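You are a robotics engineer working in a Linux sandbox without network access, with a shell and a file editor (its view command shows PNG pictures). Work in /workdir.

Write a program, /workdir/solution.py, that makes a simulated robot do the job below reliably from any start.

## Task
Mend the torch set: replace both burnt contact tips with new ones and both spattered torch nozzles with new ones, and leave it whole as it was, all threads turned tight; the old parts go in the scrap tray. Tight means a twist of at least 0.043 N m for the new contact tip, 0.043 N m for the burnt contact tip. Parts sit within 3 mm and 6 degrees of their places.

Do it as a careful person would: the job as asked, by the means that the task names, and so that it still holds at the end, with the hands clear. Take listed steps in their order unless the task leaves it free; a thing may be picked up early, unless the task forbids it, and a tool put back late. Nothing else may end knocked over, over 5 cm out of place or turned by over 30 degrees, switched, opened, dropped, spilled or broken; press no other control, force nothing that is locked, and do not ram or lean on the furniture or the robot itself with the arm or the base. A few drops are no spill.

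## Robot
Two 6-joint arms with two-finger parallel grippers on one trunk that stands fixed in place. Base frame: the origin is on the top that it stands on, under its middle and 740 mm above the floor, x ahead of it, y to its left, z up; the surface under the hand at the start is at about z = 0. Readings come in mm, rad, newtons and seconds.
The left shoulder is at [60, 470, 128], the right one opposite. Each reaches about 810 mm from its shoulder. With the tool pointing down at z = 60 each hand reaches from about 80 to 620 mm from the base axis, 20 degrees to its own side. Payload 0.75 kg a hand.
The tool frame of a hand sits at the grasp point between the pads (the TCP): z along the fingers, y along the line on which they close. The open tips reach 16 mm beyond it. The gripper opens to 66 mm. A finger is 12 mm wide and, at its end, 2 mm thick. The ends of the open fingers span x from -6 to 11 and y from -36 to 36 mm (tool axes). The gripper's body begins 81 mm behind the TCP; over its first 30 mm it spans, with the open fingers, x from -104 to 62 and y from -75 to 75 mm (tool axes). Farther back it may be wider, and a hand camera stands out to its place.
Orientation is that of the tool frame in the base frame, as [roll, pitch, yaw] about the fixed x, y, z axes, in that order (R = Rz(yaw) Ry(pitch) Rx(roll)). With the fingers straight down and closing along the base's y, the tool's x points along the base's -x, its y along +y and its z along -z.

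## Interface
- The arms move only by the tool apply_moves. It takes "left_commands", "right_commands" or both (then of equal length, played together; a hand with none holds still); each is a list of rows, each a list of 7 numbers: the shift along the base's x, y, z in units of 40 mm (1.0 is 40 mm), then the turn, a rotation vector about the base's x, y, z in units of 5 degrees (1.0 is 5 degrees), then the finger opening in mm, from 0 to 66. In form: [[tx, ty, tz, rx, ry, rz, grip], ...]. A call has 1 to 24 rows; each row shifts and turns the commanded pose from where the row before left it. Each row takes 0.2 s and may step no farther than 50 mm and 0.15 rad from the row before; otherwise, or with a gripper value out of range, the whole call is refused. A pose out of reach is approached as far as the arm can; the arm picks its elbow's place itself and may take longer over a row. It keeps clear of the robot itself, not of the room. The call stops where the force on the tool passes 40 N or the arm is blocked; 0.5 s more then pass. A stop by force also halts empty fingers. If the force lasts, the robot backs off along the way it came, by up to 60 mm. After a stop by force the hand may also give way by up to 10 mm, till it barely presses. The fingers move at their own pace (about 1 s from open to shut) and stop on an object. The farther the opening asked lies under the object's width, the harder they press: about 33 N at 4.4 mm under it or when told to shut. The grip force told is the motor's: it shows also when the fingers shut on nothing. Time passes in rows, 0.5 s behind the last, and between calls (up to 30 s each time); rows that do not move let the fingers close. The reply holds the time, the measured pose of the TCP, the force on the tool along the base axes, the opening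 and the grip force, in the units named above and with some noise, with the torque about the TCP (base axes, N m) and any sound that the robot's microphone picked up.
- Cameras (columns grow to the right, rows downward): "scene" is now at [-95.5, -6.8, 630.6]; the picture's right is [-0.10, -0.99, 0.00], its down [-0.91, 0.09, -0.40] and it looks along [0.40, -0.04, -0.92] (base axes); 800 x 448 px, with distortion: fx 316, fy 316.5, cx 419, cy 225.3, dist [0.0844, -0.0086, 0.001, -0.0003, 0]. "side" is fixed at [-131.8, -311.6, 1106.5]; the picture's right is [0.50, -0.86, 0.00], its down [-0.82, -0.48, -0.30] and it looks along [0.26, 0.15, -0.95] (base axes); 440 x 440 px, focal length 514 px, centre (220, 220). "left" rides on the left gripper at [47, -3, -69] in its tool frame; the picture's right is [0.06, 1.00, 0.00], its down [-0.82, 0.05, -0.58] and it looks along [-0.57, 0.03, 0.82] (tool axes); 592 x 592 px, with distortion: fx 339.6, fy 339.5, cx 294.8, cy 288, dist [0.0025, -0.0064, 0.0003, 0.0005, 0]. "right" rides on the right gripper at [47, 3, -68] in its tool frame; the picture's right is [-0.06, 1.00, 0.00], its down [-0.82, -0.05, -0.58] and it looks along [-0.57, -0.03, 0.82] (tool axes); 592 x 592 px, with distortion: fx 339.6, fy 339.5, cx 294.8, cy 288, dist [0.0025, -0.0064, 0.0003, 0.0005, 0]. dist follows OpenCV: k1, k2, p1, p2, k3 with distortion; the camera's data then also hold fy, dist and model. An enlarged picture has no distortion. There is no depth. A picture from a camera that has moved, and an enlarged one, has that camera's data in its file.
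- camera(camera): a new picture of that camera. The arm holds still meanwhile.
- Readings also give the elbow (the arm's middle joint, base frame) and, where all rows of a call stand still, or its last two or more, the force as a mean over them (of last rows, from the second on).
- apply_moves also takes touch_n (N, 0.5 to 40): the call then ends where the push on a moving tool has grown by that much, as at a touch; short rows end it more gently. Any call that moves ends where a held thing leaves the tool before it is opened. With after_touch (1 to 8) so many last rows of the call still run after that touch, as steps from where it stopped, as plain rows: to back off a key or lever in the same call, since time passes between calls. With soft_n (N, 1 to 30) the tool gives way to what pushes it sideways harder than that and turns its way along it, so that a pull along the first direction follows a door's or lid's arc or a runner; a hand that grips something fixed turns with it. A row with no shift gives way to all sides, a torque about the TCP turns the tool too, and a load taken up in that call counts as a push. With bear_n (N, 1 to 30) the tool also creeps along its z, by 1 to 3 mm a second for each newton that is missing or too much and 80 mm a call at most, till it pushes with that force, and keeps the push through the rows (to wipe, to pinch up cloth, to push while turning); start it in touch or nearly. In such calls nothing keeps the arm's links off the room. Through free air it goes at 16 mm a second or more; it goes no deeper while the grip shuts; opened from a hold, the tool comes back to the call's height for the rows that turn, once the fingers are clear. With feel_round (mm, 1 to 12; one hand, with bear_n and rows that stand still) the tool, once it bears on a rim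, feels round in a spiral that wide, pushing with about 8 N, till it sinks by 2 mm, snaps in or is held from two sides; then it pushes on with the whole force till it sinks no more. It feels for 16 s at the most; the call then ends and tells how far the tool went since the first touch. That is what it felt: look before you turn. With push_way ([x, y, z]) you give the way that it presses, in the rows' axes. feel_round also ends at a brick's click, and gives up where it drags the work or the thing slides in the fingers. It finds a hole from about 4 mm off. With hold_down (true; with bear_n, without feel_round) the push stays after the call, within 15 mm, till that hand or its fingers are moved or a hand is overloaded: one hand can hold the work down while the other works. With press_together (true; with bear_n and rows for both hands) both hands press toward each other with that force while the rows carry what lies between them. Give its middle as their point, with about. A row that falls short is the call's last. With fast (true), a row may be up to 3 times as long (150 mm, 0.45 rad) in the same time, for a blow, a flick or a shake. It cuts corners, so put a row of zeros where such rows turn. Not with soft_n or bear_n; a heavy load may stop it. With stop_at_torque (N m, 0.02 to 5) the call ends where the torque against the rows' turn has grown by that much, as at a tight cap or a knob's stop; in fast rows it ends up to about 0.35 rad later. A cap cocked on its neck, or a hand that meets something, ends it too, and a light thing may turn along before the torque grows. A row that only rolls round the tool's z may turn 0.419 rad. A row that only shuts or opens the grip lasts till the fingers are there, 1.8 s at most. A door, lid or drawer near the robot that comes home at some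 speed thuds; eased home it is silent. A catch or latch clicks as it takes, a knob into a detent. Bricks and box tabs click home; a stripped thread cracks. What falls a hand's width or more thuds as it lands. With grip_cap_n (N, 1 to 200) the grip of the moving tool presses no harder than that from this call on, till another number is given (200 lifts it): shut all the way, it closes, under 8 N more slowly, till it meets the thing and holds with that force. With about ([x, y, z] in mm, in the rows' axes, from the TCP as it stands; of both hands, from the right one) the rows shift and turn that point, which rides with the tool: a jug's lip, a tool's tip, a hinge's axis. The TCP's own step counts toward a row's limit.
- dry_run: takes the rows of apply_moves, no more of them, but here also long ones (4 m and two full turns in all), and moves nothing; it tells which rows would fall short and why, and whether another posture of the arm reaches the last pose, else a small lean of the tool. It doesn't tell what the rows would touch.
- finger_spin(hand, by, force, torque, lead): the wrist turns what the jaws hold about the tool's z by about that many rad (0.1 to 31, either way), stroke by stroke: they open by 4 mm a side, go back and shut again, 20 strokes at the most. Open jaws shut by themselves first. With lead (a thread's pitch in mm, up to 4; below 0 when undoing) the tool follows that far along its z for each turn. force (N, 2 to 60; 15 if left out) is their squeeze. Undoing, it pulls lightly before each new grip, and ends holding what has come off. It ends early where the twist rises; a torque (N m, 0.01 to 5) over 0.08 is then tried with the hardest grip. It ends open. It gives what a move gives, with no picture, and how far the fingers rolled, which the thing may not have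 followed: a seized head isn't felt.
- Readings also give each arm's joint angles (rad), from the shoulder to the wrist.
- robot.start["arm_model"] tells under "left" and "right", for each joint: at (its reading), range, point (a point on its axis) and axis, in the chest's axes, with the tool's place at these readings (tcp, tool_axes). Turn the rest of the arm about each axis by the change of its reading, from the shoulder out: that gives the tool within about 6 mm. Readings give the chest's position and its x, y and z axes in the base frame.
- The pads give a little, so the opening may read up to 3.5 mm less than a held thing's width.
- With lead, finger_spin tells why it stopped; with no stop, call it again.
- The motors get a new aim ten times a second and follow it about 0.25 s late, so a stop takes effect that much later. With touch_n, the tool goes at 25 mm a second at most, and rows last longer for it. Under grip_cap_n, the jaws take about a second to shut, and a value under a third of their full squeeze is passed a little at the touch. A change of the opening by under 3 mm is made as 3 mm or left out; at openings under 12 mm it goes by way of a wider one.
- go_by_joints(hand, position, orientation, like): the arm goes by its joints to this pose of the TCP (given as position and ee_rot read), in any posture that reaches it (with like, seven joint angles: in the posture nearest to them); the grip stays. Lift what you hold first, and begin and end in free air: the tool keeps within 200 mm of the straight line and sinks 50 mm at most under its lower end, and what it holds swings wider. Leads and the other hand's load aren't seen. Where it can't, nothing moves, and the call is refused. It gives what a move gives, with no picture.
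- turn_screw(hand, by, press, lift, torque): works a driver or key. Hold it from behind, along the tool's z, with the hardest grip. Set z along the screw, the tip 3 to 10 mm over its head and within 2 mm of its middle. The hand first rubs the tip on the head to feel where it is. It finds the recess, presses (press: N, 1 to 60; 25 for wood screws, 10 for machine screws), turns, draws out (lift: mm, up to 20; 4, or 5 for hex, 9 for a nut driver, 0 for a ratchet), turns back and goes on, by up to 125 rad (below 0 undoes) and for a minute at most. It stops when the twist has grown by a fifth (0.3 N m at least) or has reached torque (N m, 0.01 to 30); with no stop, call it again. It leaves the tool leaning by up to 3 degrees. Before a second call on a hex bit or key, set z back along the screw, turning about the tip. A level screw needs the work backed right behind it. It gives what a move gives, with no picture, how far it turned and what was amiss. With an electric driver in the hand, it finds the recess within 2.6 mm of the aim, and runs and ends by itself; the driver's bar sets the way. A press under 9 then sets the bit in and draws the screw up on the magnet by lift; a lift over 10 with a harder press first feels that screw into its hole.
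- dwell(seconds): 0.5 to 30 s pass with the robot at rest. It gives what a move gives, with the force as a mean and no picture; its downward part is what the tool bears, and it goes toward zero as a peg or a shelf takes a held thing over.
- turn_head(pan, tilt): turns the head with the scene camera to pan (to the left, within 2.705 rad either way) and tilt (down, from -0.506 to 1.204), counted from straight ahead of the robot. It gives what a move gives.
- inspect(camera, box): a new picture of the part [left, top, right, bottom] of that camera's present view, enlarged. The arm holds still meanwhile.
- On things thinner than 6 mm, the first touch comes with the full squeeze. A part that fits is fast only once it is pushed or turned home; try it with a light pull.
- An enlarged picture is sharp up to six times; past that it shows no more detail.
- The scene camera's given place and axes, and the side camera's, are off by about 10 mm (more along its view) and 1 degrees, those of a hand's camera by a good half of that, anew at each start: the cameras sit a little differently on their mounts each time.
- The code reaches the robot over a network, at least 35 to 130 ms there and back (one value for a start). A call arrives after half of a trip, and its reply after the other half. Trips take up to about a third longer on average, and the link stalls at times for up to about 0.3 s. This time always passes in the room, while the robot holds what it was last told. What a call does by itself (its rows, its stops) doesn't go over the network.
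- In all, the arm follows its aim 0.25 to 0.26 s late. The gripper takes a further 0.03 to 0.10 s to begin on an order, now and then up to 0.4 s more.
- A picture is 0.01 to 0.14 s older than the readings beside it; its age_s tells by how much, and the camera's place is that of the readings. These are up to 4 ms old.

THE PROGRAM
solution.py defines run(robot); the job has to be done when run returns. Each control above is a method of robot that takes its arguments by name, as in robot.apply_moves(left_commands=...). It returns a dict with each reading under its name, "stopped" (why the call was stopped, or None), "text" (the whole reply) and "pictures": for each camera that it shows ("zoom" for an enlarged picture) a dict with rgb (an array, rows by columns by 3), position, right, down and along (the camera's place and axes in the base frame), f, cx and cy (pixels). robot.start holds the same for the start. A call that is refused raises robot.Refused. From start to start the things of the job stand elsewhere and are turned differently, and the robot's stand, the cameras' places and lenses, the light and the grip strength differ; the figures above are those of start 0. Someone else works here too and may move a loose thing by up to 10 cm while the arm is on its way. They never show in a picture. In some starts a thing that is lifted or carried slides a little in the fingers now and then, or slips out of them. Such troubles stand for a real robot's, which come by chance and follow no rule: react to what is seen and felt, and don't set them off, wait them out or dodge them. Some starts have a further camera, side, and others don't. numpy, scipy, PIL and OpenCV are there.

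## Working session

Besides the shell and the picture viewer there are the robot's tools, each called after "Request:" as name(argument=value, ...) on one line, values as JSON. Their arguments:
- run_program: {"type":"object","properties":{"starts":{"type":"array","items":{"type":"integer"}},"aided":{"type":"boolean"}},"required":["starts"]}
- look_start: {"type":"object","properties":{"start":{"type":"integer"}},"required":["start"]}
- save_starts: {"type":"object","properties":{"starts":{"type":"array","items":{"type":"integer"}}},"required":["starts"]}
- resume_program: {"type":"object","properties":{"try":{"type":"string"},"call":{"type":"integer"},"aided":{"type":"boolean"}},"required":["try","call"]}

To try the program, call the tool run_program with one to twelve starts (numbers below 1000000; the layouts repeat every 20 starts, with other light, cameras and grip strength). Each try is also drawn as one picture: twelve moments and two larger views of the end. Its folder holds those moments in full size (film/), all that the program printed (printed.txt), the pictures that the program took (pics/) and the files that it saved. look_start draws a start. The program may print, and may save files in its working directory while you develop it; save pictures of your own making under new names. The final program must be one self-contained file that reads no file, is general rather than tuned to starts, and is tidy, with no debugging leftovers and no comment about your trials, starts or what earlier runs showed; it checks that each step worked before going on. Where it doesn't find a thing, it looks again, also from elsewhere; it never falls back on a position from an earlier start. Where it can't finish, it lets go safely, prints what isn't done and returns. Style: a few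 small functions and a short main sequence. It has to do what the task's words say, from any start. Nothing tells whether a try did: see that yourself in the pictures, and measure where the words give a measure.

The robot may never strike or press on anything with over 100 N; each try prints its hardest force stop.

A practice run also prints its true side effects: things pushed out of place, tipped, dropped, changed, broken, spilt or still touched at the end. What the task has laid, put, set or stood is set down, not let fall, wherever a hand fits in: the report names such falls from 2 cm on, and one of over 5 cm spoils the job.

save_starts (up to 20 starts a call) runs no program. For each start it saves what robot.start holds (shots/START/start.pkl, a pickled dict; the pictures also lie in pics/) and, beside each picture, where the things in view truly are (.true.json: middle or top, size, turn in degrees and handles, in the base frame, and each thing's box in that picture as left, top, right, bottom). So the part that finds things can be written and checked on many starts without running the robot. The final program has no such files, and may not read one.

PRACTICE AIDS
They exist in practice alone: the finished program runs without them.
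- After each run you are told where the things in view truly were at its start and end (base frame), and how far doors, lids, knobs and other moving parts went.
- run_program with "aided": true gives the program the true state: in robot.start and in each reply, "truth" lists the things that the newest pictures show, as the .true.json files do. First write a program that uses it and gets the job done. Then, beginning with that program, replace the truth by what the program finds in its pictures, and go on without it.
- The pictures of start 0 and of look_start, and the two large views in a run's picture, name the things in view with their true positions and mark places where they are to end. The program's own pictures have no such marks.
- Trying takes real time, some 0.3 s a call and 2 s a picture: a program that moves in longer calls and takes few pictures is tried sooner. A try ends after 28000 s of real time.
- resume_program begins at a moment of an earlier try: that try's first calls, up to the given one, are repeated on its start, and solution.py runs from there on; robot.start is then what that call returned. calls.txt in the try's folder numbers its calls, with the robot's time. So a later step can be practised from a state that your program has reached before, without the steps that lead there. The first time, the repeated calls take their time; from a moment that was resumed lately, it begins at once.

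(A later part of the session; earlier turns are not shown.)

```bash
cd /workdir; cat dev/p5_job.py; cat dev/rec.py; cat solution.py
```

```text
# ---------------------------------------------------------------- handling parts

Grasp = namedtuple('Grasp', 'tool width opening')
Plan = namedtuple('Plan', 'room arm part grasp')


def pinch(pitch, flip, depth):
    """The tool, in a part's frame, coming from +y with its pads on the part and its tips depth past the axis."""
    return shift(z=3) @ aimed(-90, pitch) @ turned('z', flip) @ shift(x=-3.3, z=depth - FINGER_END[0])


def standing_grasps(kind):
    return [Grasp(turned('z', spin) @ pinch(pitch, flip, kind.depth + 3), 2 * kind.radius, 2 * kind.radius + 16)
            for spin, pitch, flip in product(range(0, 360, 20), (89, 70, 55, 40), (0, 180))]


def lying_grasps(kind, pitches, headings=(0,)):
    """Grasps across (heading 0) or by the ends (90) whose lowest point just clears what the part lies on."""
    grasps = []
    for pitch, flip, heading, spare in product(pitches, (0, 180), headings, (10, 5)):
        tool, width = turned('y', heading) @ pinch(pitch, flip, 0), kind.length if heading else 2 * kind.radius
        lowest = moved(tool, finger(0, FINGER_END)[0])[:, 1].min()
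        tool = tool @ shift(z=(lowest + kind.depth) / -tool[1, 2])
        grasps.append(Grasp(tool, width, min(width + spare, 66)))
    return grasps


def spun(T, step=30):
    return np.array([pose(T[:3, 3]) @ turned('z', spin) @ pose(R=T[:3, :3]) for spin in range(0, 360, step)])


def resting(bench, kind, spots, upright, count):
    """Poses for a part on those of the spots that lie farthest from other things."""
    solids = bench.things()
    spots = [np.r_[spot[:2], bench.support_height(spot)] for spot in spots]
    spots.sort(key=lambda spot: -clearance(solids, ball(spot + (0, 0, 5), 1)))
    lie = shift(z=kind.length / 2) if upright else shift(z=kind.radius) @ turned('x', 90)
    return np.vstack([spun(pose(spot) @ lie) for spot in spots[:count]])


def tray_places(bench, kind, upright):
    if bench.tray is None:
        raise Trouble('the scrap tray is not in sight')
    return resting(bench, kind, moved(bench.tray, np.array(list(product((-45, 0, 45), (-45, 0, 45), [0])))), upright, 4)


def table_places(bench, kind, ys):
    return resting(bench, kind, np.array(list(product(range(60, 340, 20), ys, [0]))), False, 4)


def plan(bench, arms, parts, grasps, places):
    """The arm, part and grasp that leave the most room, both at the part and at one of the places."""
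    best = Plan(-1000, None, None, None)
    for arm, part in product(arms, parts):
        solids, taking = bench.solids(arm, part), np.zeros(len(grasps))
        for opening in {grasp.opening for grasp in grasps}:
            ks = [k for k, grasp in enumerate(grasps) if grasp.opening == opening]
            taking[ks] = arm.rate(part.pose @ [grasps[k].tool for k in ks], solids, opening)
        taking -= [2 * (grasp.opening < grasp.width + 8) for grasp in grasps]
        for k in np.argsort(-taking)[:12]:
            if taking[k] > best.room + 0.1:
                room = min(taking[k], arm.rate(places @ grasps[k].tool, solids, grasps[k].opening).max())
                best = max(best, Plan(room, arm, part, grasps[k]), key=lambda option: option.room)
    return best


def grab(bench, arm, part, grasp, lift):
    """From the pose behind the grasp: goes in, shuts and lifts the part."""
    goal = part.pose @ grasp.tool
    arm.open(grasp.opening)
    arm.settle(goal @ shift(z=-part.kind.depth - part.kind.radius - 5), 0.8)
    arm.glide(goal, 4)
    arm.shut(grasp.width)
    arm.glide(shift(z=lift) @ goal, 8)
    if arm.pose[2, 3] < goal[2, 3] + lift / 2 or not arm.holds(grasp.width):
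        arm.glide(goal)
        raise Trouble(f'the {part.kind.name} does not come up')
    arm.load = part._replace(pose=inv(grasp.tool))


def pick(bench, arm, part, grasp):
    """Picks up a loose part after a close look. Returns False if it lies otherwise than planned for."""
    arm.open(max(grasp.opening, 36))
    bench.travel(arm, part.pose @ grasp.tool @ BACK_OFF)
    T, share = fit_either_way([arm.view()], part.body, part.pose, (5, 3, 5, 4, 6, 0))
    if share < 0.6:
        raise Trouble(f'the {part.kind.name} is no longer where it was')
    seen = part._replace(pose=along(T))
    bench.loose = [other for other in bench.loose if other is not part]
    if apart(seen.pose, part.pose) > 12 or angle(seen.pose, part.pose) > 0.3:
        bench.loose.append(seen)
        return False
    grab(bench, arm, seen, grasp, 30)
    return True


def best_place(bench, arm, places):
    tools = places @ inv(arm.load.pose)
    room = arm.rate(tools, bench.solids(arm), arm.reading('width') + 10)
    if room.max() < -4:
        raise Trouble(f'the {arm.side} arm has no room to put the {arm.load.kind.name} down')
    return places[room.argmax()]


def let_go(arm):
    arm.open(max(arm.reading('width') + 10, 20))
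    arm.glide(arm.pose @ BACK_OFF, 8)


def set_down(arm, place):
    """Lowers the load to its place, lets go and returns it as it then stands."""
    part, goal = arm.load._replace(pose=place), place @ inv(arm.load.pose)
    arm.glide(shift(z=10) @ goal)
    arm.glide(shift(z=-0.5) @ goal, 4)
    let_go(arm)
    return part


def lay_aside(bench, arm, places):
    place = best_place(bench, arm, places)
    bench.travel(arm, shift(z=30) @ place @ inv(arm.load.pose))
    bench.loose.append(set_down(arm, place))


def fetch(bench, arms, kind, body, places, relay_ys):
    """Brings a loose part into one of the arms so that it can go to one of the places, and returns that arm.
    A part that lies badly for that is first laid on a free spot."""
    for _ in range(5):
        parts = bench.search(kind, body)
        if not parts:
            raise Trouble(f'no {kind.name} is to be found')
        direct = chosen = plan(bench, arms, parts, lying_grasps(kind, (0, 12, 25)), places)
        if direct.room < 1:
            spots = table_places(bench, kind, relay_ys)
            relay = plan(bench, bench.arms.values(), parts, lying_grasps(kind, range(-45, 46, 15), (0, 90)), spots)
            chosen = relay if relay.room > direct.room + 1 else direct
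        if chosen.room < -6:
            raise Trouble(f'no hand fits in at the {kind.name}')
        bench.park(bench.other(chosen.arm))
        if pick(bench, *chosen[1:]):
            if chosen is direct:
                return chosen.arm
            lay_aside(bench, chosen.arm, spots)
    raise Trouble(f'the {kind.name} cannot be taken the right way round')


def discard(bench, arm, upright):
    """Sets the load down in the tray, after a look at whether the tray is still there."""
    for _ in range(3):
        place = best_place(bench, arm, tray_places(bench, arm.load.kind, upright))
        bench.travel(arm, shift(z=60) @ place @ inv(arm.load.pose))
        T, share = fit([bench.scene()], [(cuboid(*TRAY), YELLOW)], bench.tray, (4, 4, 0, 0, 0, 2), False)
        if share > 0.4 and apart(T, bench.tray) < 8:
            return bench.scrap.append(set_down(arm, place)._replace(pose=inv(bench.tray) @ place))
        bench.park()
        bench.find_tray(bench.scene())
    raise Trouble('the scrap tray does not stay in its place')


# ---------------------------------------------------------------- working on a neck

def watch(bench, arm, neck):
    """Measures where the load sits in the fingers, from the free hand and the head."""
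    part = arm.load._replace(pose=arm.pose @ arm.load.pose)
    focus = np.vstack([ball(part.pose[:3, 3], part.kind.length / 2 + 8), ball(neck.pose[:3, 3] + (0, 0, 115), 22)])
    views = [bench.steadied(view, neck, part)
             for view in (bench.other(arm).view(focus, arm.cover()), bench.scene(focus))]
    T, share = fit(views, part.body, part.pose, (2.5, 2.5, 3, 5, 5, 0))
    if share < 0.5:
        raise Trouble(f'the {part.kind.name} cannot be seen in the fingers')
    arm.load = part._replace(pose=inv(arm.pose) @ T)
    return inv(neck.pose) @ T


def put_on(bench, arm, neck):
    """Lines the load up over the neck, lowers it until it rests there and lets go."""
    kind, helper = arm.load.kind, bench.other(arm)
    place = best_place(bench, arm, spun(neck.pose @ shift(z=kind.loose), 10))

    def tool_at(height):
        return shift(z=height - kind.loose) @ place @ inv(arm.load.pose)
    bench.travel(arm, tool_at(kind.entry + 18))
    facing = np.degrees(np.arctan2(*-arm.pose[1::-1, 2]))
    bench.travel(helper, bench.viewpoint(helper, neck.pose[:3, 3] + (0, 0, 150), (25, 35, 45), 230, facing))
    bench.sight(helper)
    for _ in range(12):
        T = watch(bench, arm, neck)
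        height, off = T[2, 3], norm((T @ shift(z=-kind.length / 2))[:2, 3])
        if height < kind.loose + 1.5 and off < 2.5:
            break
        if height < kind.entry - 2 and off < 2.5 or height < kind.entry + 5 and off < 0.8 and norm(T[:2, 2]) < 0.04:
            arm.glide(tool_at(kind.loose - 1), 3)
        else:
            arm.settle(tool_at(kind.entry + 3), 0.5, 6)
    else:
        raise Trouble(f'the {kind.name} does not go on the neck')
    neck.parts.append(arm.load._replace(pose=place))
    let_go(arm)
    bench.park(helper, arm)


def from_above(bench, neck, height, opening):
    """Brings the neck's own arm down round what stands on the neck. Returns the arm and its pose."""
    arm = bench.arms[neck.side]
    over = pose(neck.pose[:3, 3] + (0, 0, 225)) @ aimed(-160 * arm.sign, 90)
    arm.open(66)
    bench.travel(arm, over)
    bench.sight(arm)
    arm.open(opening)
    arm.settle(shift(z=-35) @ over, 1)
    return arm, shift(z=height - 225) @ over


def stroke(arm, goal, way, force, **options):
    """One turn of the tip by the wrist: clockwise for way 1. Returns whether it came to a stop."""
    arm.roll(-2.75 * way - arm.aim[5])
    arm.settle(goal @ turn('z', arm.q[5] - arm.joints(goal)[5]), 0.8, 8)
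    arm.shut(2 * TIP.radius, force)
    stopped = arm.roll(5.5 * way, **options)
    arm.open(20)
    return bool(stopped)


def unscrew(bench, neck):
    arm, goal = from_above(bench, neck, 166, 20)
    for _ in range(4):
        stroke(arm, goal, -1, 200)
    let_go(arm)
    neck.parts[-1] = neck.parts[-1]._replace(pose=neck.pose @ shift(z=TIP.loose))


def tighten(bench, neck):
    """Turns the tip until two strokes in a row are stopped by the twist; the fingers' slip limits that twist."""
    arm, goal = from_above(bench, neck, 166, 20)
    stops = 0
    for _ in range(8):
        stops = stops + 1 if stroke(arm, goal, 1, 24, stop_at_torque=0.05) else 0
        if stops == 2:
            return let_go(arm)
    raise Trouble('the contact tip does not come tight')


def push_home(bench, neck):
    arm, goal = from_above(bench, neck, neck.parts[-1].pose[2, 3] + 8, 40)
    arm.settle(goal, 1, 8)
    arm.shut(2 * NOZZLE.radius)
    arm.follow(np.tile(arm.aim, (16, 1)), bear_n=22)
    arm.aim = arm.q
    let_go(arm)


# ---------------------------------------------------------------- the job

def prepare(bench):
    bench.locate()
    bench.survey()
    for arm in bench.arms.values():
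        bench.calibrate(arm)


def scrap(bench, neck, kind):
    """Takes an old part off a neck and sets it in the tray."""
    left = bench.arms['left']
    bench.survey()
    if kind is TIP:
        unscrew(bench, neck)
        bench.park(bench.arms['right'])
    part = neck.parts[-1]
    room, _, _, grasp = plan(bench, [left], [part], standing_grasps(kind), tray_places(bench, kind, True))
    if room < -4:
        raise Trouble(f'no hand fits in at the old {kind.name}')
    left.open(66)
    bench.travel(left, part.pose @ grasp.tool @ BACK_OFF)
    bench.sight(left)
    grab(bench, left, part, grasp, kind.entry - kind.home + 20)
    neck.parts.pop()
    discard(bench, left, True)


def renew(bench, neck, kind):
    """Fits a new part to a neck and makes it fast."""
    if not any(part.kind is kind for part in neck.parts):
        bench.survey()
        places = spun(neck.pose @ shift(z=kind.loose), 15)
        put_on(bench, fetch(bench, bench.arms.values(), kind, kind.new, places, range(-340, -100, 20)), neck)
    (tighten if kind is TIP else push_home)(bench, neck)
    bench.park()
    height = bench.height_on(neck, kind, kind.new)
    if height is None:
        neck.parts.pop()
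        raise Trouble(f'the new {kind.name} is not on the neck')
    neck.parts[-1] = Part(kind, kind.new, neck.pose @ shift(z=height))
    if height > kind.home + 2:
        raise Trouble(f'the new {kind.name} stands {height - kind.home:.0f} mm too high')


def recover(bench):
    for arm in bench.arms.values():
        if arm.load and arm.holds(2 * arm.load.kind.radius):
            lay_aside(bench, arm, table_places(bench, arm.load.kind, range(-340, 100, 20)))
        elif arm.pose[2, 3] < 220 or arm.opening == 0:
            let_go(arm)


def attempt(bench, step, *arguments):
    for _ in range(4):
        try:
            return step(bench, *arguments)
        except Trouble as trouble:
            print(f'{step.__name__}: {trouble}')
            recover(bench)
    raise Trouble(step.__name__)


def run(robot):
    bench = Bench(robot)
    attempt(bench, prepare)
    for step, kind in ((scrap, NOZZLE), (scrap, TIP), (renew, TIP), (renew, NOZZLE)):
        for neck in bench.necks:
            attempt(bench, step, neck, kind)
    bench.park()
"""Development wrapper: records calls, logs the program's steps to log.txt, can replay an earlier try up to a call."""
import sys, pickle, time, traceback, functools, io, contextlib, os
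import numpy as np, cv2
np.set_printoptions(precision=1, suppress=True, linewidth=220)
class Done(BaseException): pass
def pack(reply):
    r=dict(reply)
    if r.get('pictures'):
        r['pictures']={k:{**p,'rgb':cv2.imencode('.png',np.asarray(p['rgb']),[cv2.IMWRITE_PNG_COMPRESSION,1])[1]} for k,p in r['pictures'].items()}
    return r
def unpack(reply):
    r=dict(reply)
    if r.get('pictures'):
        r['pictures']={k:{**p,'rgb':cv2.imdecode(p['rgb'],cv2.IMREAD_COLOR)} for k,p in r['pictures'].items()}
    return r
def read(folder):
    out=[]
    with open(folder+'/rec.pkl','rb') as f:
        while True:
            try: out.append(pickle.load(f))
            except Exception: return out
class Refused(Exception): pass
class Recorder:
    def __init__(s,robot,replay=None,upto=0,out='.'):
        s.robot=robot; s.n=0; s.Refused=robot.Refused if robot else Refused; s.old=read(replay) if replay else None; s.upto=upto
        s.start=unpack(s.old[0][2]) if replay else robot.start
        s.f=open(out+'/rec.pkl','wb') if robot else None; s.logf=open(out+'/log.txt','w'); s.t=0; s.truth={}; s.depth=0; s.last=s.start
        if s.f: pickle.dump(('start',{},pack(s.start)),s.f)
    def log(s,*a): print(s.n,f't{s.t:.0f}',' '*s.depth,*a,file=s.logf,flush=True)
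    def __getattr__(s,name):
        def call(**k):
            if s.old and s.n<s.upto:
                if s.n+1>=len(s.old): raise Done
                nm,kk,r=s.old[s.n+1]
                if nm!=name: s.log('DIVERGED',nm,name); raise Done
                s.n+=1
                if s.f: pickle.dump((nm,kk,r),s.f)
                if 'refused' in r: raise s.Refused(r['refused'])
                r=unpack(r)
            else:
                if not s.robot: raise Done
                try: r=getattr(s.robot,name)(**k)
                except s.Refused as e:
                    s.n+=1; pickle.dump((name,k,{'refused':str(e)}),s.f); s.log('REFUSED',name,e); raise
                s.n+=1; pickle.dump((name,k,pack(r)),s.f); s.f.flush()
            s.t=r.get('time',s.t); s.last=r
            if r.get('stopped'): s.log('STOP',r['stopped'][:200])
            for l in r.get('text','').split('\n'):
                if 'heard' in l or 'sound' in l or 'fell short' in l: s.log('TEXT',l[:150])
            return r
        return call
def dv(m,a,b):
    v=m.untwist(m.inv(a)@b); return np.r_[v[:3],np.degrees(v[3:])]
def instrument(m,R):
    def wrap(owner,name,show=None,enter=None):
        f=getattr(owner,name,None)
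        if f is None: return
        @functools.wraps(f)
        def g(*a,**k):
            if enter: R.log('>',name,enter(*a,**k)); R.depth+=1
            try: r=f(*a,**k)
            except m.Trouble as e:
                if not getattr(e,'seen',0): R.log('TROUBLE',name,e); e.seen=1
                raise
            finally:
                if enter: R.depth-=1
            if show:
                t=show(r,*a,**k)
                if t is not None: R.log(name,t)
            return r
        setattr(owner,name,g)
    P=lambda T:T[:3,3]
    wrap(m,'fit',lambda r,v,b,T,*a,**k:f'{r[1]:.2f} {dv(m,T,r[0])} at {P(r[0])}')
    wrap(m.Arm,'learn',lambda r,a,T:f'{a.side} err {a.error[:6]*1e3} {a.error[6:]} res {[round(float(m.apart(a.links(q)[2],T)),1) for q,T in a.sightings[-5:]]}')
    wrap(m.Arm,'glide',lambda r,a,T,*x,**k:f"{a.side[0]} {P(T)} miss {P(a.pose)-P(T)} {np.degrees(m.angle(a.pose,T)):.1f} dq {((a.q-a.joints(T))*1e3).round()} F {a.reading('contact_force')}")
    wrap(m.Arm,'roll',lambda r,a,x,*y,**k:f"{x:.1f} q6 {a.q[5]:.2f} p {P(a.pose)} Tz {a.reading('ft_torque')[2]} F {a.reading('contact_force')} w {a.reading('width')}")
    wrap(m.Arm,'shut',lambda r,a,*x,**k:f"w {a.reading('width')} f {a.reading('gripper_force')} p {P(a.pose)}")
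    wrap(m.Arm,'travel',None,lambda a,T,*x,**k:f'{a.side} {P(T)} z {T[:3,2].round(1)} q {a.joints(T)}')
    wrap(m,'plan',lambda r,*a,**k:'none' if r.arm is None else f'room {r.room:.1f} {r.arm.side} {P(r.part.pose)} toolz {(r.part.pose@r.grasp.tool)[:3,2]} w {r.grasp.width} o {r.grasp.opening}')
    wrap(m,'watch',lambda r,*a,**k:f'{P(r)} lean {np.degrees(r[:2,2])}')
    wrap(m.Bench,'height_on',lambda r,*a,**k:f'{r}')
    wrap(m.Bench,'survey',lambda r,b,*a,**k:f"tray {None if b.tray is None else P(b.tray)} holder {None if b.holder is None else P(b.holder)} leaflet {b.leaflet and P(b.leaflet[0])} "+' '.join(f'{p.kind.name[0]}{P(p.pose)}{p.pose[:3,2]}' for p in b.loose),lambda *a,**k:'')
    for n in('scrap','renew'): wrap(m,n,None,lambda b,neck,kind:f'{neck.side} {kind.name}')
    for n in('prepare','pick','grab','put_on','discard','lay_aside','unscrew','tighten','push_home','recover'): wrap(m,n,None,lambda *a,**k:'')
    for n in('locate','calibrate','search'): wrap(m.Bench,n,None,lambda *a,**k:'')
def load_main(path='/workdir/dev/main.py'):
    import types
    src=open(path).read(); m=types.ModuleType('main'); m.__file__=path; sys.modules['main']=m; exec(compile(src,path,'exec'),m.__dict__); return m,src
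def go(robot,entry=None,replay=None,upto=0,out='.',path='/workdir/dev/main.py'):
    m,src=load_main(path); R=Recorder(robot,replay,upto,out); instrument(m,R); t0=time.time()
    if robot: open(out+'/main_copy.py','w').write(src)
    try: (entry or (lambda m,R:m.run(R)))(m,R)
    except Done: pass
    except Exception as e:
        R.log(traceback.format_exc()); print('CRASH',repr(e)[:150])
    R.log('END real',round(time.time()-t0))
    return m,R
import sys; sys.path.insert(0,'/workdir/dev')
import rec
def run(robot): rec.go(robot)
```

```bash
cd /workdir; ls runs | tail -5; ls runs/014* ; wc runs/014*/log.txt; grep -v "glide\|roll\|fit " runs/014*/log.txt | cut -c1-190 | head -150
```

```text
012_start1
012_start12
012_start2
013_start0
014_start0
calls.txt
film
film.png
log.txt
main_copy.py
pics
printed.txt
rec.pkl
solution.py
  925 17610 83786 runs/014_start0/log.txt
0 t0  > prepare 
0 t0   > locate 
0 t0    > travel right [ 260. -470.  335.] z [-0.  0. -1.] q [-0.  -0.5  1.6  0.   2.  -0. ]
6 t5   > survey 
12 t5   survey tray [ 33.4 217.5  -0. ] holder [ 100.4 -322.8   -0. ] leaflet [353.3  16.6   0. ] n[ 221.9 -267.3   11.5][-0.1 -1.  -0. ] n[  67.7 -227.2   11.8][ 0.5  0.9 -0. ] c[ 230.5 -34
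12 t5   > calibrate 
13 t9    > travel left [152.   11.2 250. ] z [-0.  0. -1.] q [-1.4  0.4  0.9 -0.   1.8 -0.8]
18 t15    learn left err [-6.3  3.3  2.1 66.9 40.6 51.1] [ 4.9 -9.5 -4.4] res [0.0]
18 t15    > travel left [152.   11.2 290. ] z [-0.6 -0.7 -0.4] q [-1.   0.   1.7 -1.3  1.2 -1.5]
22 t21    learn left err [-20.    8.4   2.9  68.9  36.5  26.7] [11.6 -7.8  1.4] res [3.5, 0.2]
22 t21    > travel left [ 150.  -138.7  275. ] z [-0.1 -0.6 -0.8] q [-1.3  0.5  0.9 -0.3  1.1 -2.7]
26 t26    learn left err [-20.9   7.5   3.1  63.6  39.1  35.7] [10.5 -6.8 -0.8] res [2.0, 2.8, 0.2]
26 t26    > travel left [260. 470. 335.] z [-0.  0. -1.] q [ 0.1 -0.5  1.7 -0.1  1.9  0. ]
29 t33   > calibrate 
30 t34    > travel right [ 150.  -138.7  250. ] z [-0. -0. -1.] q [ 1.3 -0.1  1.6  0.   1.6  0.8]
35 t39    learn right err [-7.9 -0.1  0.1 -7.5 -4.6 46.5] [-1.3 -1.9 -2.2] res [0.0]
35 t39    > travel right [ 150.  -138.7  290. ] z [-0.6  0.7 -0.4] q [ 0.7 -0.2  2.   1.2  1.5  1.3]
39 t46    learn right err [-11.4   1.1   1.5  -9.7  -8.2  40.8] [-3.2 -0.8  0.8] res [2.6, 0.2]
39 t46    > travel right [152.   11.2 275. ] z [-0.1  0.6 -0.8] q [1.3 0.  1.5 0.4 1.  2.5]
43 t50    learn right err [-13.7   0.5   1.2  -8.2  -4.5  38.3] [-3.2 -1.5 -0.8] res [1.0, 1.7, 0.1]
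43 t50    > travel right [ 260. -470.  335.] z [-0.  0. -1.] q [ 0.  -0.4  1.6  0.   2.  -0. ]
46 t57  > scrap right nozzle
46 t57   > survey 
52 t57   survey tray [ 33.4 217.6  -0. ] holder [ 100.4 -322.7   -0. ] leaflet [350.3  18.1   0. ] n[ 222.  -267.5   11.2][-0.1 -1.   0. ] n[  67.7 -227.2   11.7][ 0.5  0.9 -0. ] c[ 230.5 -3
52 t57   plan room 4.4 left [ 150.  -138.7  135. ] toolz [-0.  -0.6 -0.8] w 25.0 o 41.0
53 t61   > travel left [ 150.4 -113.5  179.9] z [-0.  -0.6 -0.8] q [-1.4  0.4  1.3 -0.2  0.8  0.2]
57 t68   learn left err [-23.5   5.9   4.7  56.5  42.1  42.8] [14.9 -7.3 -1.4] res [1.1, 0.8, 1.6, 0.2]
57 t68   > grab 
66 t82    shut w 24.1 f 32.6 p [ 150.  -139.8  143.5]
67 t85    TEXT heard: pop
67 t85   > discard 
67 t85    > travel left [ 33.  217.3 102. ] z [-0.5 -0.3 -0.8] q [-1.3 -0.4  2.5 -0.8  0.9  1.7]
76 t100  > scrap left nozzle
76 t100   > survey 
76 t100    > travel left [260. 470. 335.] z [-0.  0. -1.] q [ 0.1 -0.5  1.7 -0.1  1.9 -0. ]
86 t109   survey tray [ 33.4 217.2  -0. ] holder [ 100.4 -322.7   -0. ] leaflet [353.3  17.8   0. ] n[ 222.  -267.5   11.2][-0.1 -1.   0. ] n[  67.7 -227.2   11.8][ 0.5  0.9 -0. ] c[ 230.5 -
86 t109   plan room 4.5 left [152.   11.2 135. ] toolz [-0.2 -0.3 -0.9] w 25.0 o 41.0
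87 t114   > travel left [160.9  21.5 185. ] z [-0.2 -0.3 -0.9] q [-1.2  0.2  1.5 -0.4  1.2  1.1]
91 t120   learn left err [-24.3   6.8   2.8  64.3  43.   30.2] [14.9 -7.5 -1.3] res [1.9, 1.4, 2.5, 0.6, 0.3]
91 t120   > grab 
95 t127    shut w 23.7 f 33.3 p [150.3   8.3 142.2]
96 t131    TEXT heard: pop
96 t131   > discard 
96 t131    > travel left [ -9.2 167.9 101.7] z [-0.3 -0.1 -0.9] q [-1.6 -0.2  2.2 -0.5  0.9  1.3]
105 t145  > scrap right contact tip
105 t145   > survey 
105 t145    > travel left [260. 470. 335.] z [-0.  0. -1.] q [ 0.1 -0.5  1.7 -0.1  1.9  0. ]
115 t154   survey tray [ 33.4 217.3  -0. ] holder [ 100.3 -322.7   -0. ] leaflet [350.3  19.3   0. ] n[ 222.1 -267.5   11.1][-0.1 -1.   0. ] n[  67.7 -227.2   11.8][ 0.5  0.9 -0. ] c[ 230.4 
115 t154   > unscrew 
116 t157    > travel right [ 150.  -138.7  225. ] z [-0. -0. -1.] q [ 1.3 -0.   1.6  0.   1.6  0.9]
120 t162    learn right err [-11.9  -0.1   0.4  -7.9  -5.4  41.8] [-2.8 -1.7 -1.5] res [0.6, 1.9, 0.4, 0.1]
128 t175    shut w 8.4 f 32.7 p [ 150.  -138.6  166.2]
138 t192    shut w 8.6 f 33.4 p [ 150.2 -139.1  166. ]
148 t210    shut w 8.6 f 33.1 p [ 150.3 -138.7  166.9]
157 t226    shut w 8.6 f 33.6 p [ 150.  -138.9  165.4]
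161 t234   > travel right [ 260. -470.  335.] z [-0.  0. -1.] q [ 0.  -0.4  1.6  0.   2.  -0. ]
165 t243   plan room 4.4 left [ 150.  -138.7  153. ] toolz [-0.2 -0.5 -0.8] w 10 o 26
166 t245   > travel left [ 160.  -112.4  202. ] z [-0.2 -0.5 -0.8] q [-1.3  0.4  1.1 -0.5  1.   0.7]
170 t252   learn left err [-22.7   7.6   3.6  64.6  44.9  36.1] [13.  -7.9 -0.5] res [2.0, 1.7, 0.5, 1.6, 0.1]
170 t252   > grab 
178 t265    shut w 8.6 f 33.8 p [ 150.2 -136.6  165.5]
179 t267   > discard 
179 t267    > travel left [ 83.9 177.9  92.2] z [-0.4 -0.4 -0.8] q [-1.1 -0.2  2.4 -0.8  0.9  1.7]
188 t282  > scrap left contact tip
188 t282   > survey 
188 t282    > travel left [260. 470. 335.] z [-0.  0. -1.] q [ 0.1 -0.5  1.7 -0.1  1.9  0. ]
198 t292   survey tray [ 33.4 217.2  -0. ] holder [ 100.3 -322.8   -0. ] leaflet [350.3  18.1   0. ] n[ 222.  -267.4   11.3][-0.1 -1.   0. ] n[  67.7 -227.2   11.7][ 0.5  0.9 -0. ] c[ 230.4 
198 t292   > unscrew 
199 t295    > travel left [152.   11.2 225. ] z [-0.  0. -1.] q [-1.4  0.3  1.1 -0.1  1.6 -1.1]
203 t301    learn left err [-23.3   6.8   2.9  65.8  39.1  33.7] [12.9 -7.  -1.4] res [1.6, 0.6, 1.3, 0.4, 0.0]
211 t315    shut w 8.6 f 33.1 p [151.3  10.3 166.2]
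221 t332    shut w 8.6 f 34.0 p [150.5  12.1 166.2]
226 t342    shut w 8.6 f 32.9 p [151.5  10.5 165.9]
231 t353    shut w 8.6 f 33.1 p [151.   11.  166.5]
235 t360   plan room 4.4 left [152.   11.2 153. ] toolz [-0.2 -0.3 -0.9] w 10 o 26
236 t363   > travel left [162.   22.9 207.8] z [-0.2 -0.3 -0.9] q [-1.2  0.2  1.4 -0.4  1.3  1.1]
241 t372   learn left err [-24.1   7.4   2.9  64.7  42.7  31. ] [14.1 -7.6 -1. ] res [0.5, 0.9, 0.7, 0.6, 0.2]
241 t372   > grab 
249 t384    shut w 8.6 f 33.3 p [151.1   9.8 165.9]
250 t386   > discard 
250 t386    > travel left [ 78.2 221.   92.5] z [-0.3 -0.1 -0.9] q [-1.2 -0.3  2.4 -0.5  1.   1.7]
259 t400  > renew right contact tip
259 t400   > survey 
259 t400    > travel left [260. 470. 335.] z [-0.  0. -1.] q [ 0.1 -0.5  1.7 -0.1  1.9  0. ]
269 t410   survey tray [ 33.4 217.2  -0. ] holder [ 100.3 -322.7   -0. ] leaflet [350.3  18.1   0. ] n[ 222.  -267.5   11.2][-0.1 -1.   0. ] n[  67.7 -227.2   11.8][ 0.5  0.9 -0. ] c[ 230.4 
269 t410   > search 
269 t410   plan room 4.4 right [ 230.4 -344.6    6.6] toolz [ 0. -0. -1.] w 10 o 20
269 t410   > pick 
270 t413    > travel right [ 230.  -342.4   63.5] z [ 0. -0. -1.] q [ 0.7 -0.3  2.5 -0.   1.  -1.1]
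274 t419    > grab 
280 t429     shut w 8.4 f 33.0 p [ 233.3 -343.6   14.7]
281 t431   > put_on 
281 t431    > travel right [ 157.6 -148.   174.7] z [-0.6  0.8  0. ] q [0.7 0.1 2.4 1.5 1.6 0.6]
285 t442    > travel left [ 95.1   8.3 192.6] z [ 0.3 -0.9 -0.2] q [-1.7 -0.   2.3  2.3  0.7  0.5]
290 t453    learn left err [-25.3   7.2  10.4  56.9  34.3  35.9] [15.9 -5.8  1.3] res [1.6, 1.5, 1.1, 1.4, 0.7]
292 t453    watch [  0.7  -1.7 177.5] lean [-1.6  0.8]
300 t462    watch [  0.5   0.7 160.9] lean [ 0.  -0.8]
304 t466    watch [ -0.2  -0.1 159.6] lean [-0.2  1. ]
307 t468    watch [  0.3  -1.4 154.1] lean [-2.   9.6]
315 t478    watch [ -0.3   0.8 153.9] lean [ 1.3 -3.8]
317 t481    > travel left [260. 470. 335.] z [-0.  0. -1.] q [ 0.1 -0.5  1.7 -0.1  1.9 -0. ]
322 t494    > travel right [ 260. -470.  335.] z [-0.  0. -1.] q [ 0.  -0.4  1.6  0.   2.  -0. ]
326 t502   > tighten 
327 t504    > travel right [ 150.  -138.7  225. ] z [-0. -0. -1.] q [ 1.3 -0.   1.6  0.   1.6  0.9]
331 t509    learn right err [-11.8  -0.8   0.3  -5.6  -4.   42.3] [-1.9 -1.2 -1.7] res [0.8, 1.4, 0.6, 0.6, 0.1]
340 t524    shut w 8.6 f 23.3 p [ 148.8 -139.3  166.4]
345 t535    shut w 8.8 f 22.4 p [ 149.1 -138.9  165.6]
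350 t547    shut w 8.8 f 23.3 p [ 149.4 -138.9  166.1]
358 t564    shut w 8.8 f 22.8 p [ 149.9 -138.4  166.5]
359 t566    STOP stopped in row 9 (right hand): the torque grew by the amount asked; the commanded pose is now the measured one
368 t579    shut w 8.8 f 22.3 p [ 148.6 -140.   172.1]
369 t580    STOP stopped in row 2 (right hand): the torque grew by the amount asked; the commanded pose is now the measured one
372 t584   > travel right [ 260. -470.  335.] z [-0.  0. -1.] q [ 0.  -0.4  1.6  0.   2.  -0. ]
377 t594   height_on 146.9147684505536
377 t594  > renew left contact tip
377 t594   > survey 
382 t594   survey tray [ 33.4 217.3  -0. ] holder [ 100.4 -322.7   -0. ] leaflet [353.3  16.6   0. ] n[  67.7 -227.2   11.7][ 0.5  0.9 -0. ] n[ 249.6 -294.9   11.1][-0.4 -0.9  0. ] c[ 263.8 
382 t594   > search 
382 t594   plan room 4.4 right [ 263.8 -421.6    5.7] toolz [-0.4  0.  -0.9] w 10 o 20
382 t594   > pick 
383 t597    > travel right [ 294.4 -423.5   57.6] z [-0.4  0.  -0.9] q [0.1 0.1 2.1 0.1 1.4 0.1]
387 t602    > grab 
395 t614     shut w 8.4 f 32.6 p [ 275.  -423.4   14.6]
396 t616   > put_on 
396 t616    > travel right [144.8   2.9 186.8] z [ 0.6  0.7 -0.4] q [ 1.7  0.1  2.  -1.5  0.7  1.8]
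400 t626    > travel left [200.6 150.2 219.2] z [-0.3 -0.9 -0.3] q [-0.6 -0.3  2.4 -1.4  1.1 -1.2]
404 t632    learn left err [-24.9  18.    1.5  57.9  31.   37.4] [14.9 -3.9  4. ] res [1.5, 0.8, 1.5, 2.6, 0.6]
406 t632    watch [ -1.7  -3.4 172.9] lean [0.4 0.8]
414 t642    watch [ -1.    0.4 161.2] lean [-0.2 -0.8]
421 t649    watch [ -0.4   0.2 160.3] lean [ 0.2 -0.3]
424 t652    watch [ -0.2  -0.6 153.3] lean [1.3 3.7]
426 t657    > travel left [260. 470. 335.] z [-0.  0. -1.] q [ 0.  -0.5  1.7 -0.1  1.9 -0. ]
430 t664    > travel right [ 260. -470.  335.] z [-0.  0. -1.] q [ 0.  -0.4  1.6  0.   2.  -0. ]
434 t673   > tighten 
435 t674    > travel left [152.   11.2 225. ] z [-0.  0. -1.] q [-1.4  0.3  1.1 -0.1  1.7 -1.1]
439 t681    learn left err [-25.8  10.9   3.8  63.1  34.5  31. ] [14.7 -5.3  0.8] res [0.5, 0.6, 3.4, 3.9, 0.1]
447 t694    shut w 8.6 f 23.4 p [152.1  11.4 166. ]
452 t704    shut w 8.6 f 23.7 p [151.2  10.6 165.7]
457 t714    shut w 8.6 f 23.8 p [151.2  10.7 165.7]
462 t725    shut w 8.8 f 22.5 p [151.4  11.1 166.1]
463 t728    STOP stopped in row 12 (left hand): the torque grew by the amount asked; the commanded pose is now the measured one
472 t742    shut w 6.3 f 28.5 p [152.1  11.9 178.8]
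473 t743    STOP stopped in row 3 (left hand): the held thing left the tool; the commanded pose is now the measured one
476 t747   > travel left [260. 470. 335.] z [-0.  0. -1.] q [ 0.1 -0.5  1.7 -0.1  1.9 -0. ]
480 t754   height_on 148.3580150573584
480 t754  > renew right nozzle
480 t754   > survey 
484 t754   survey tray [ 33.4 217.4  -0. ] holder [ 100.3 -322.7   -0. ] leaflet [351.8  17.9   0. ] n[  67.7 -227.2   11.8][ 0.5  0.9 -0. ] n[ 249.7 -295.    11. ][-0.4 -0.9  0. ]
484 t754   > search 
484 t754   plan room 4.5 right [ 249.7 -295.    11. ] toolz [-0. -0. -1.] w 25.0 o 35.0
```

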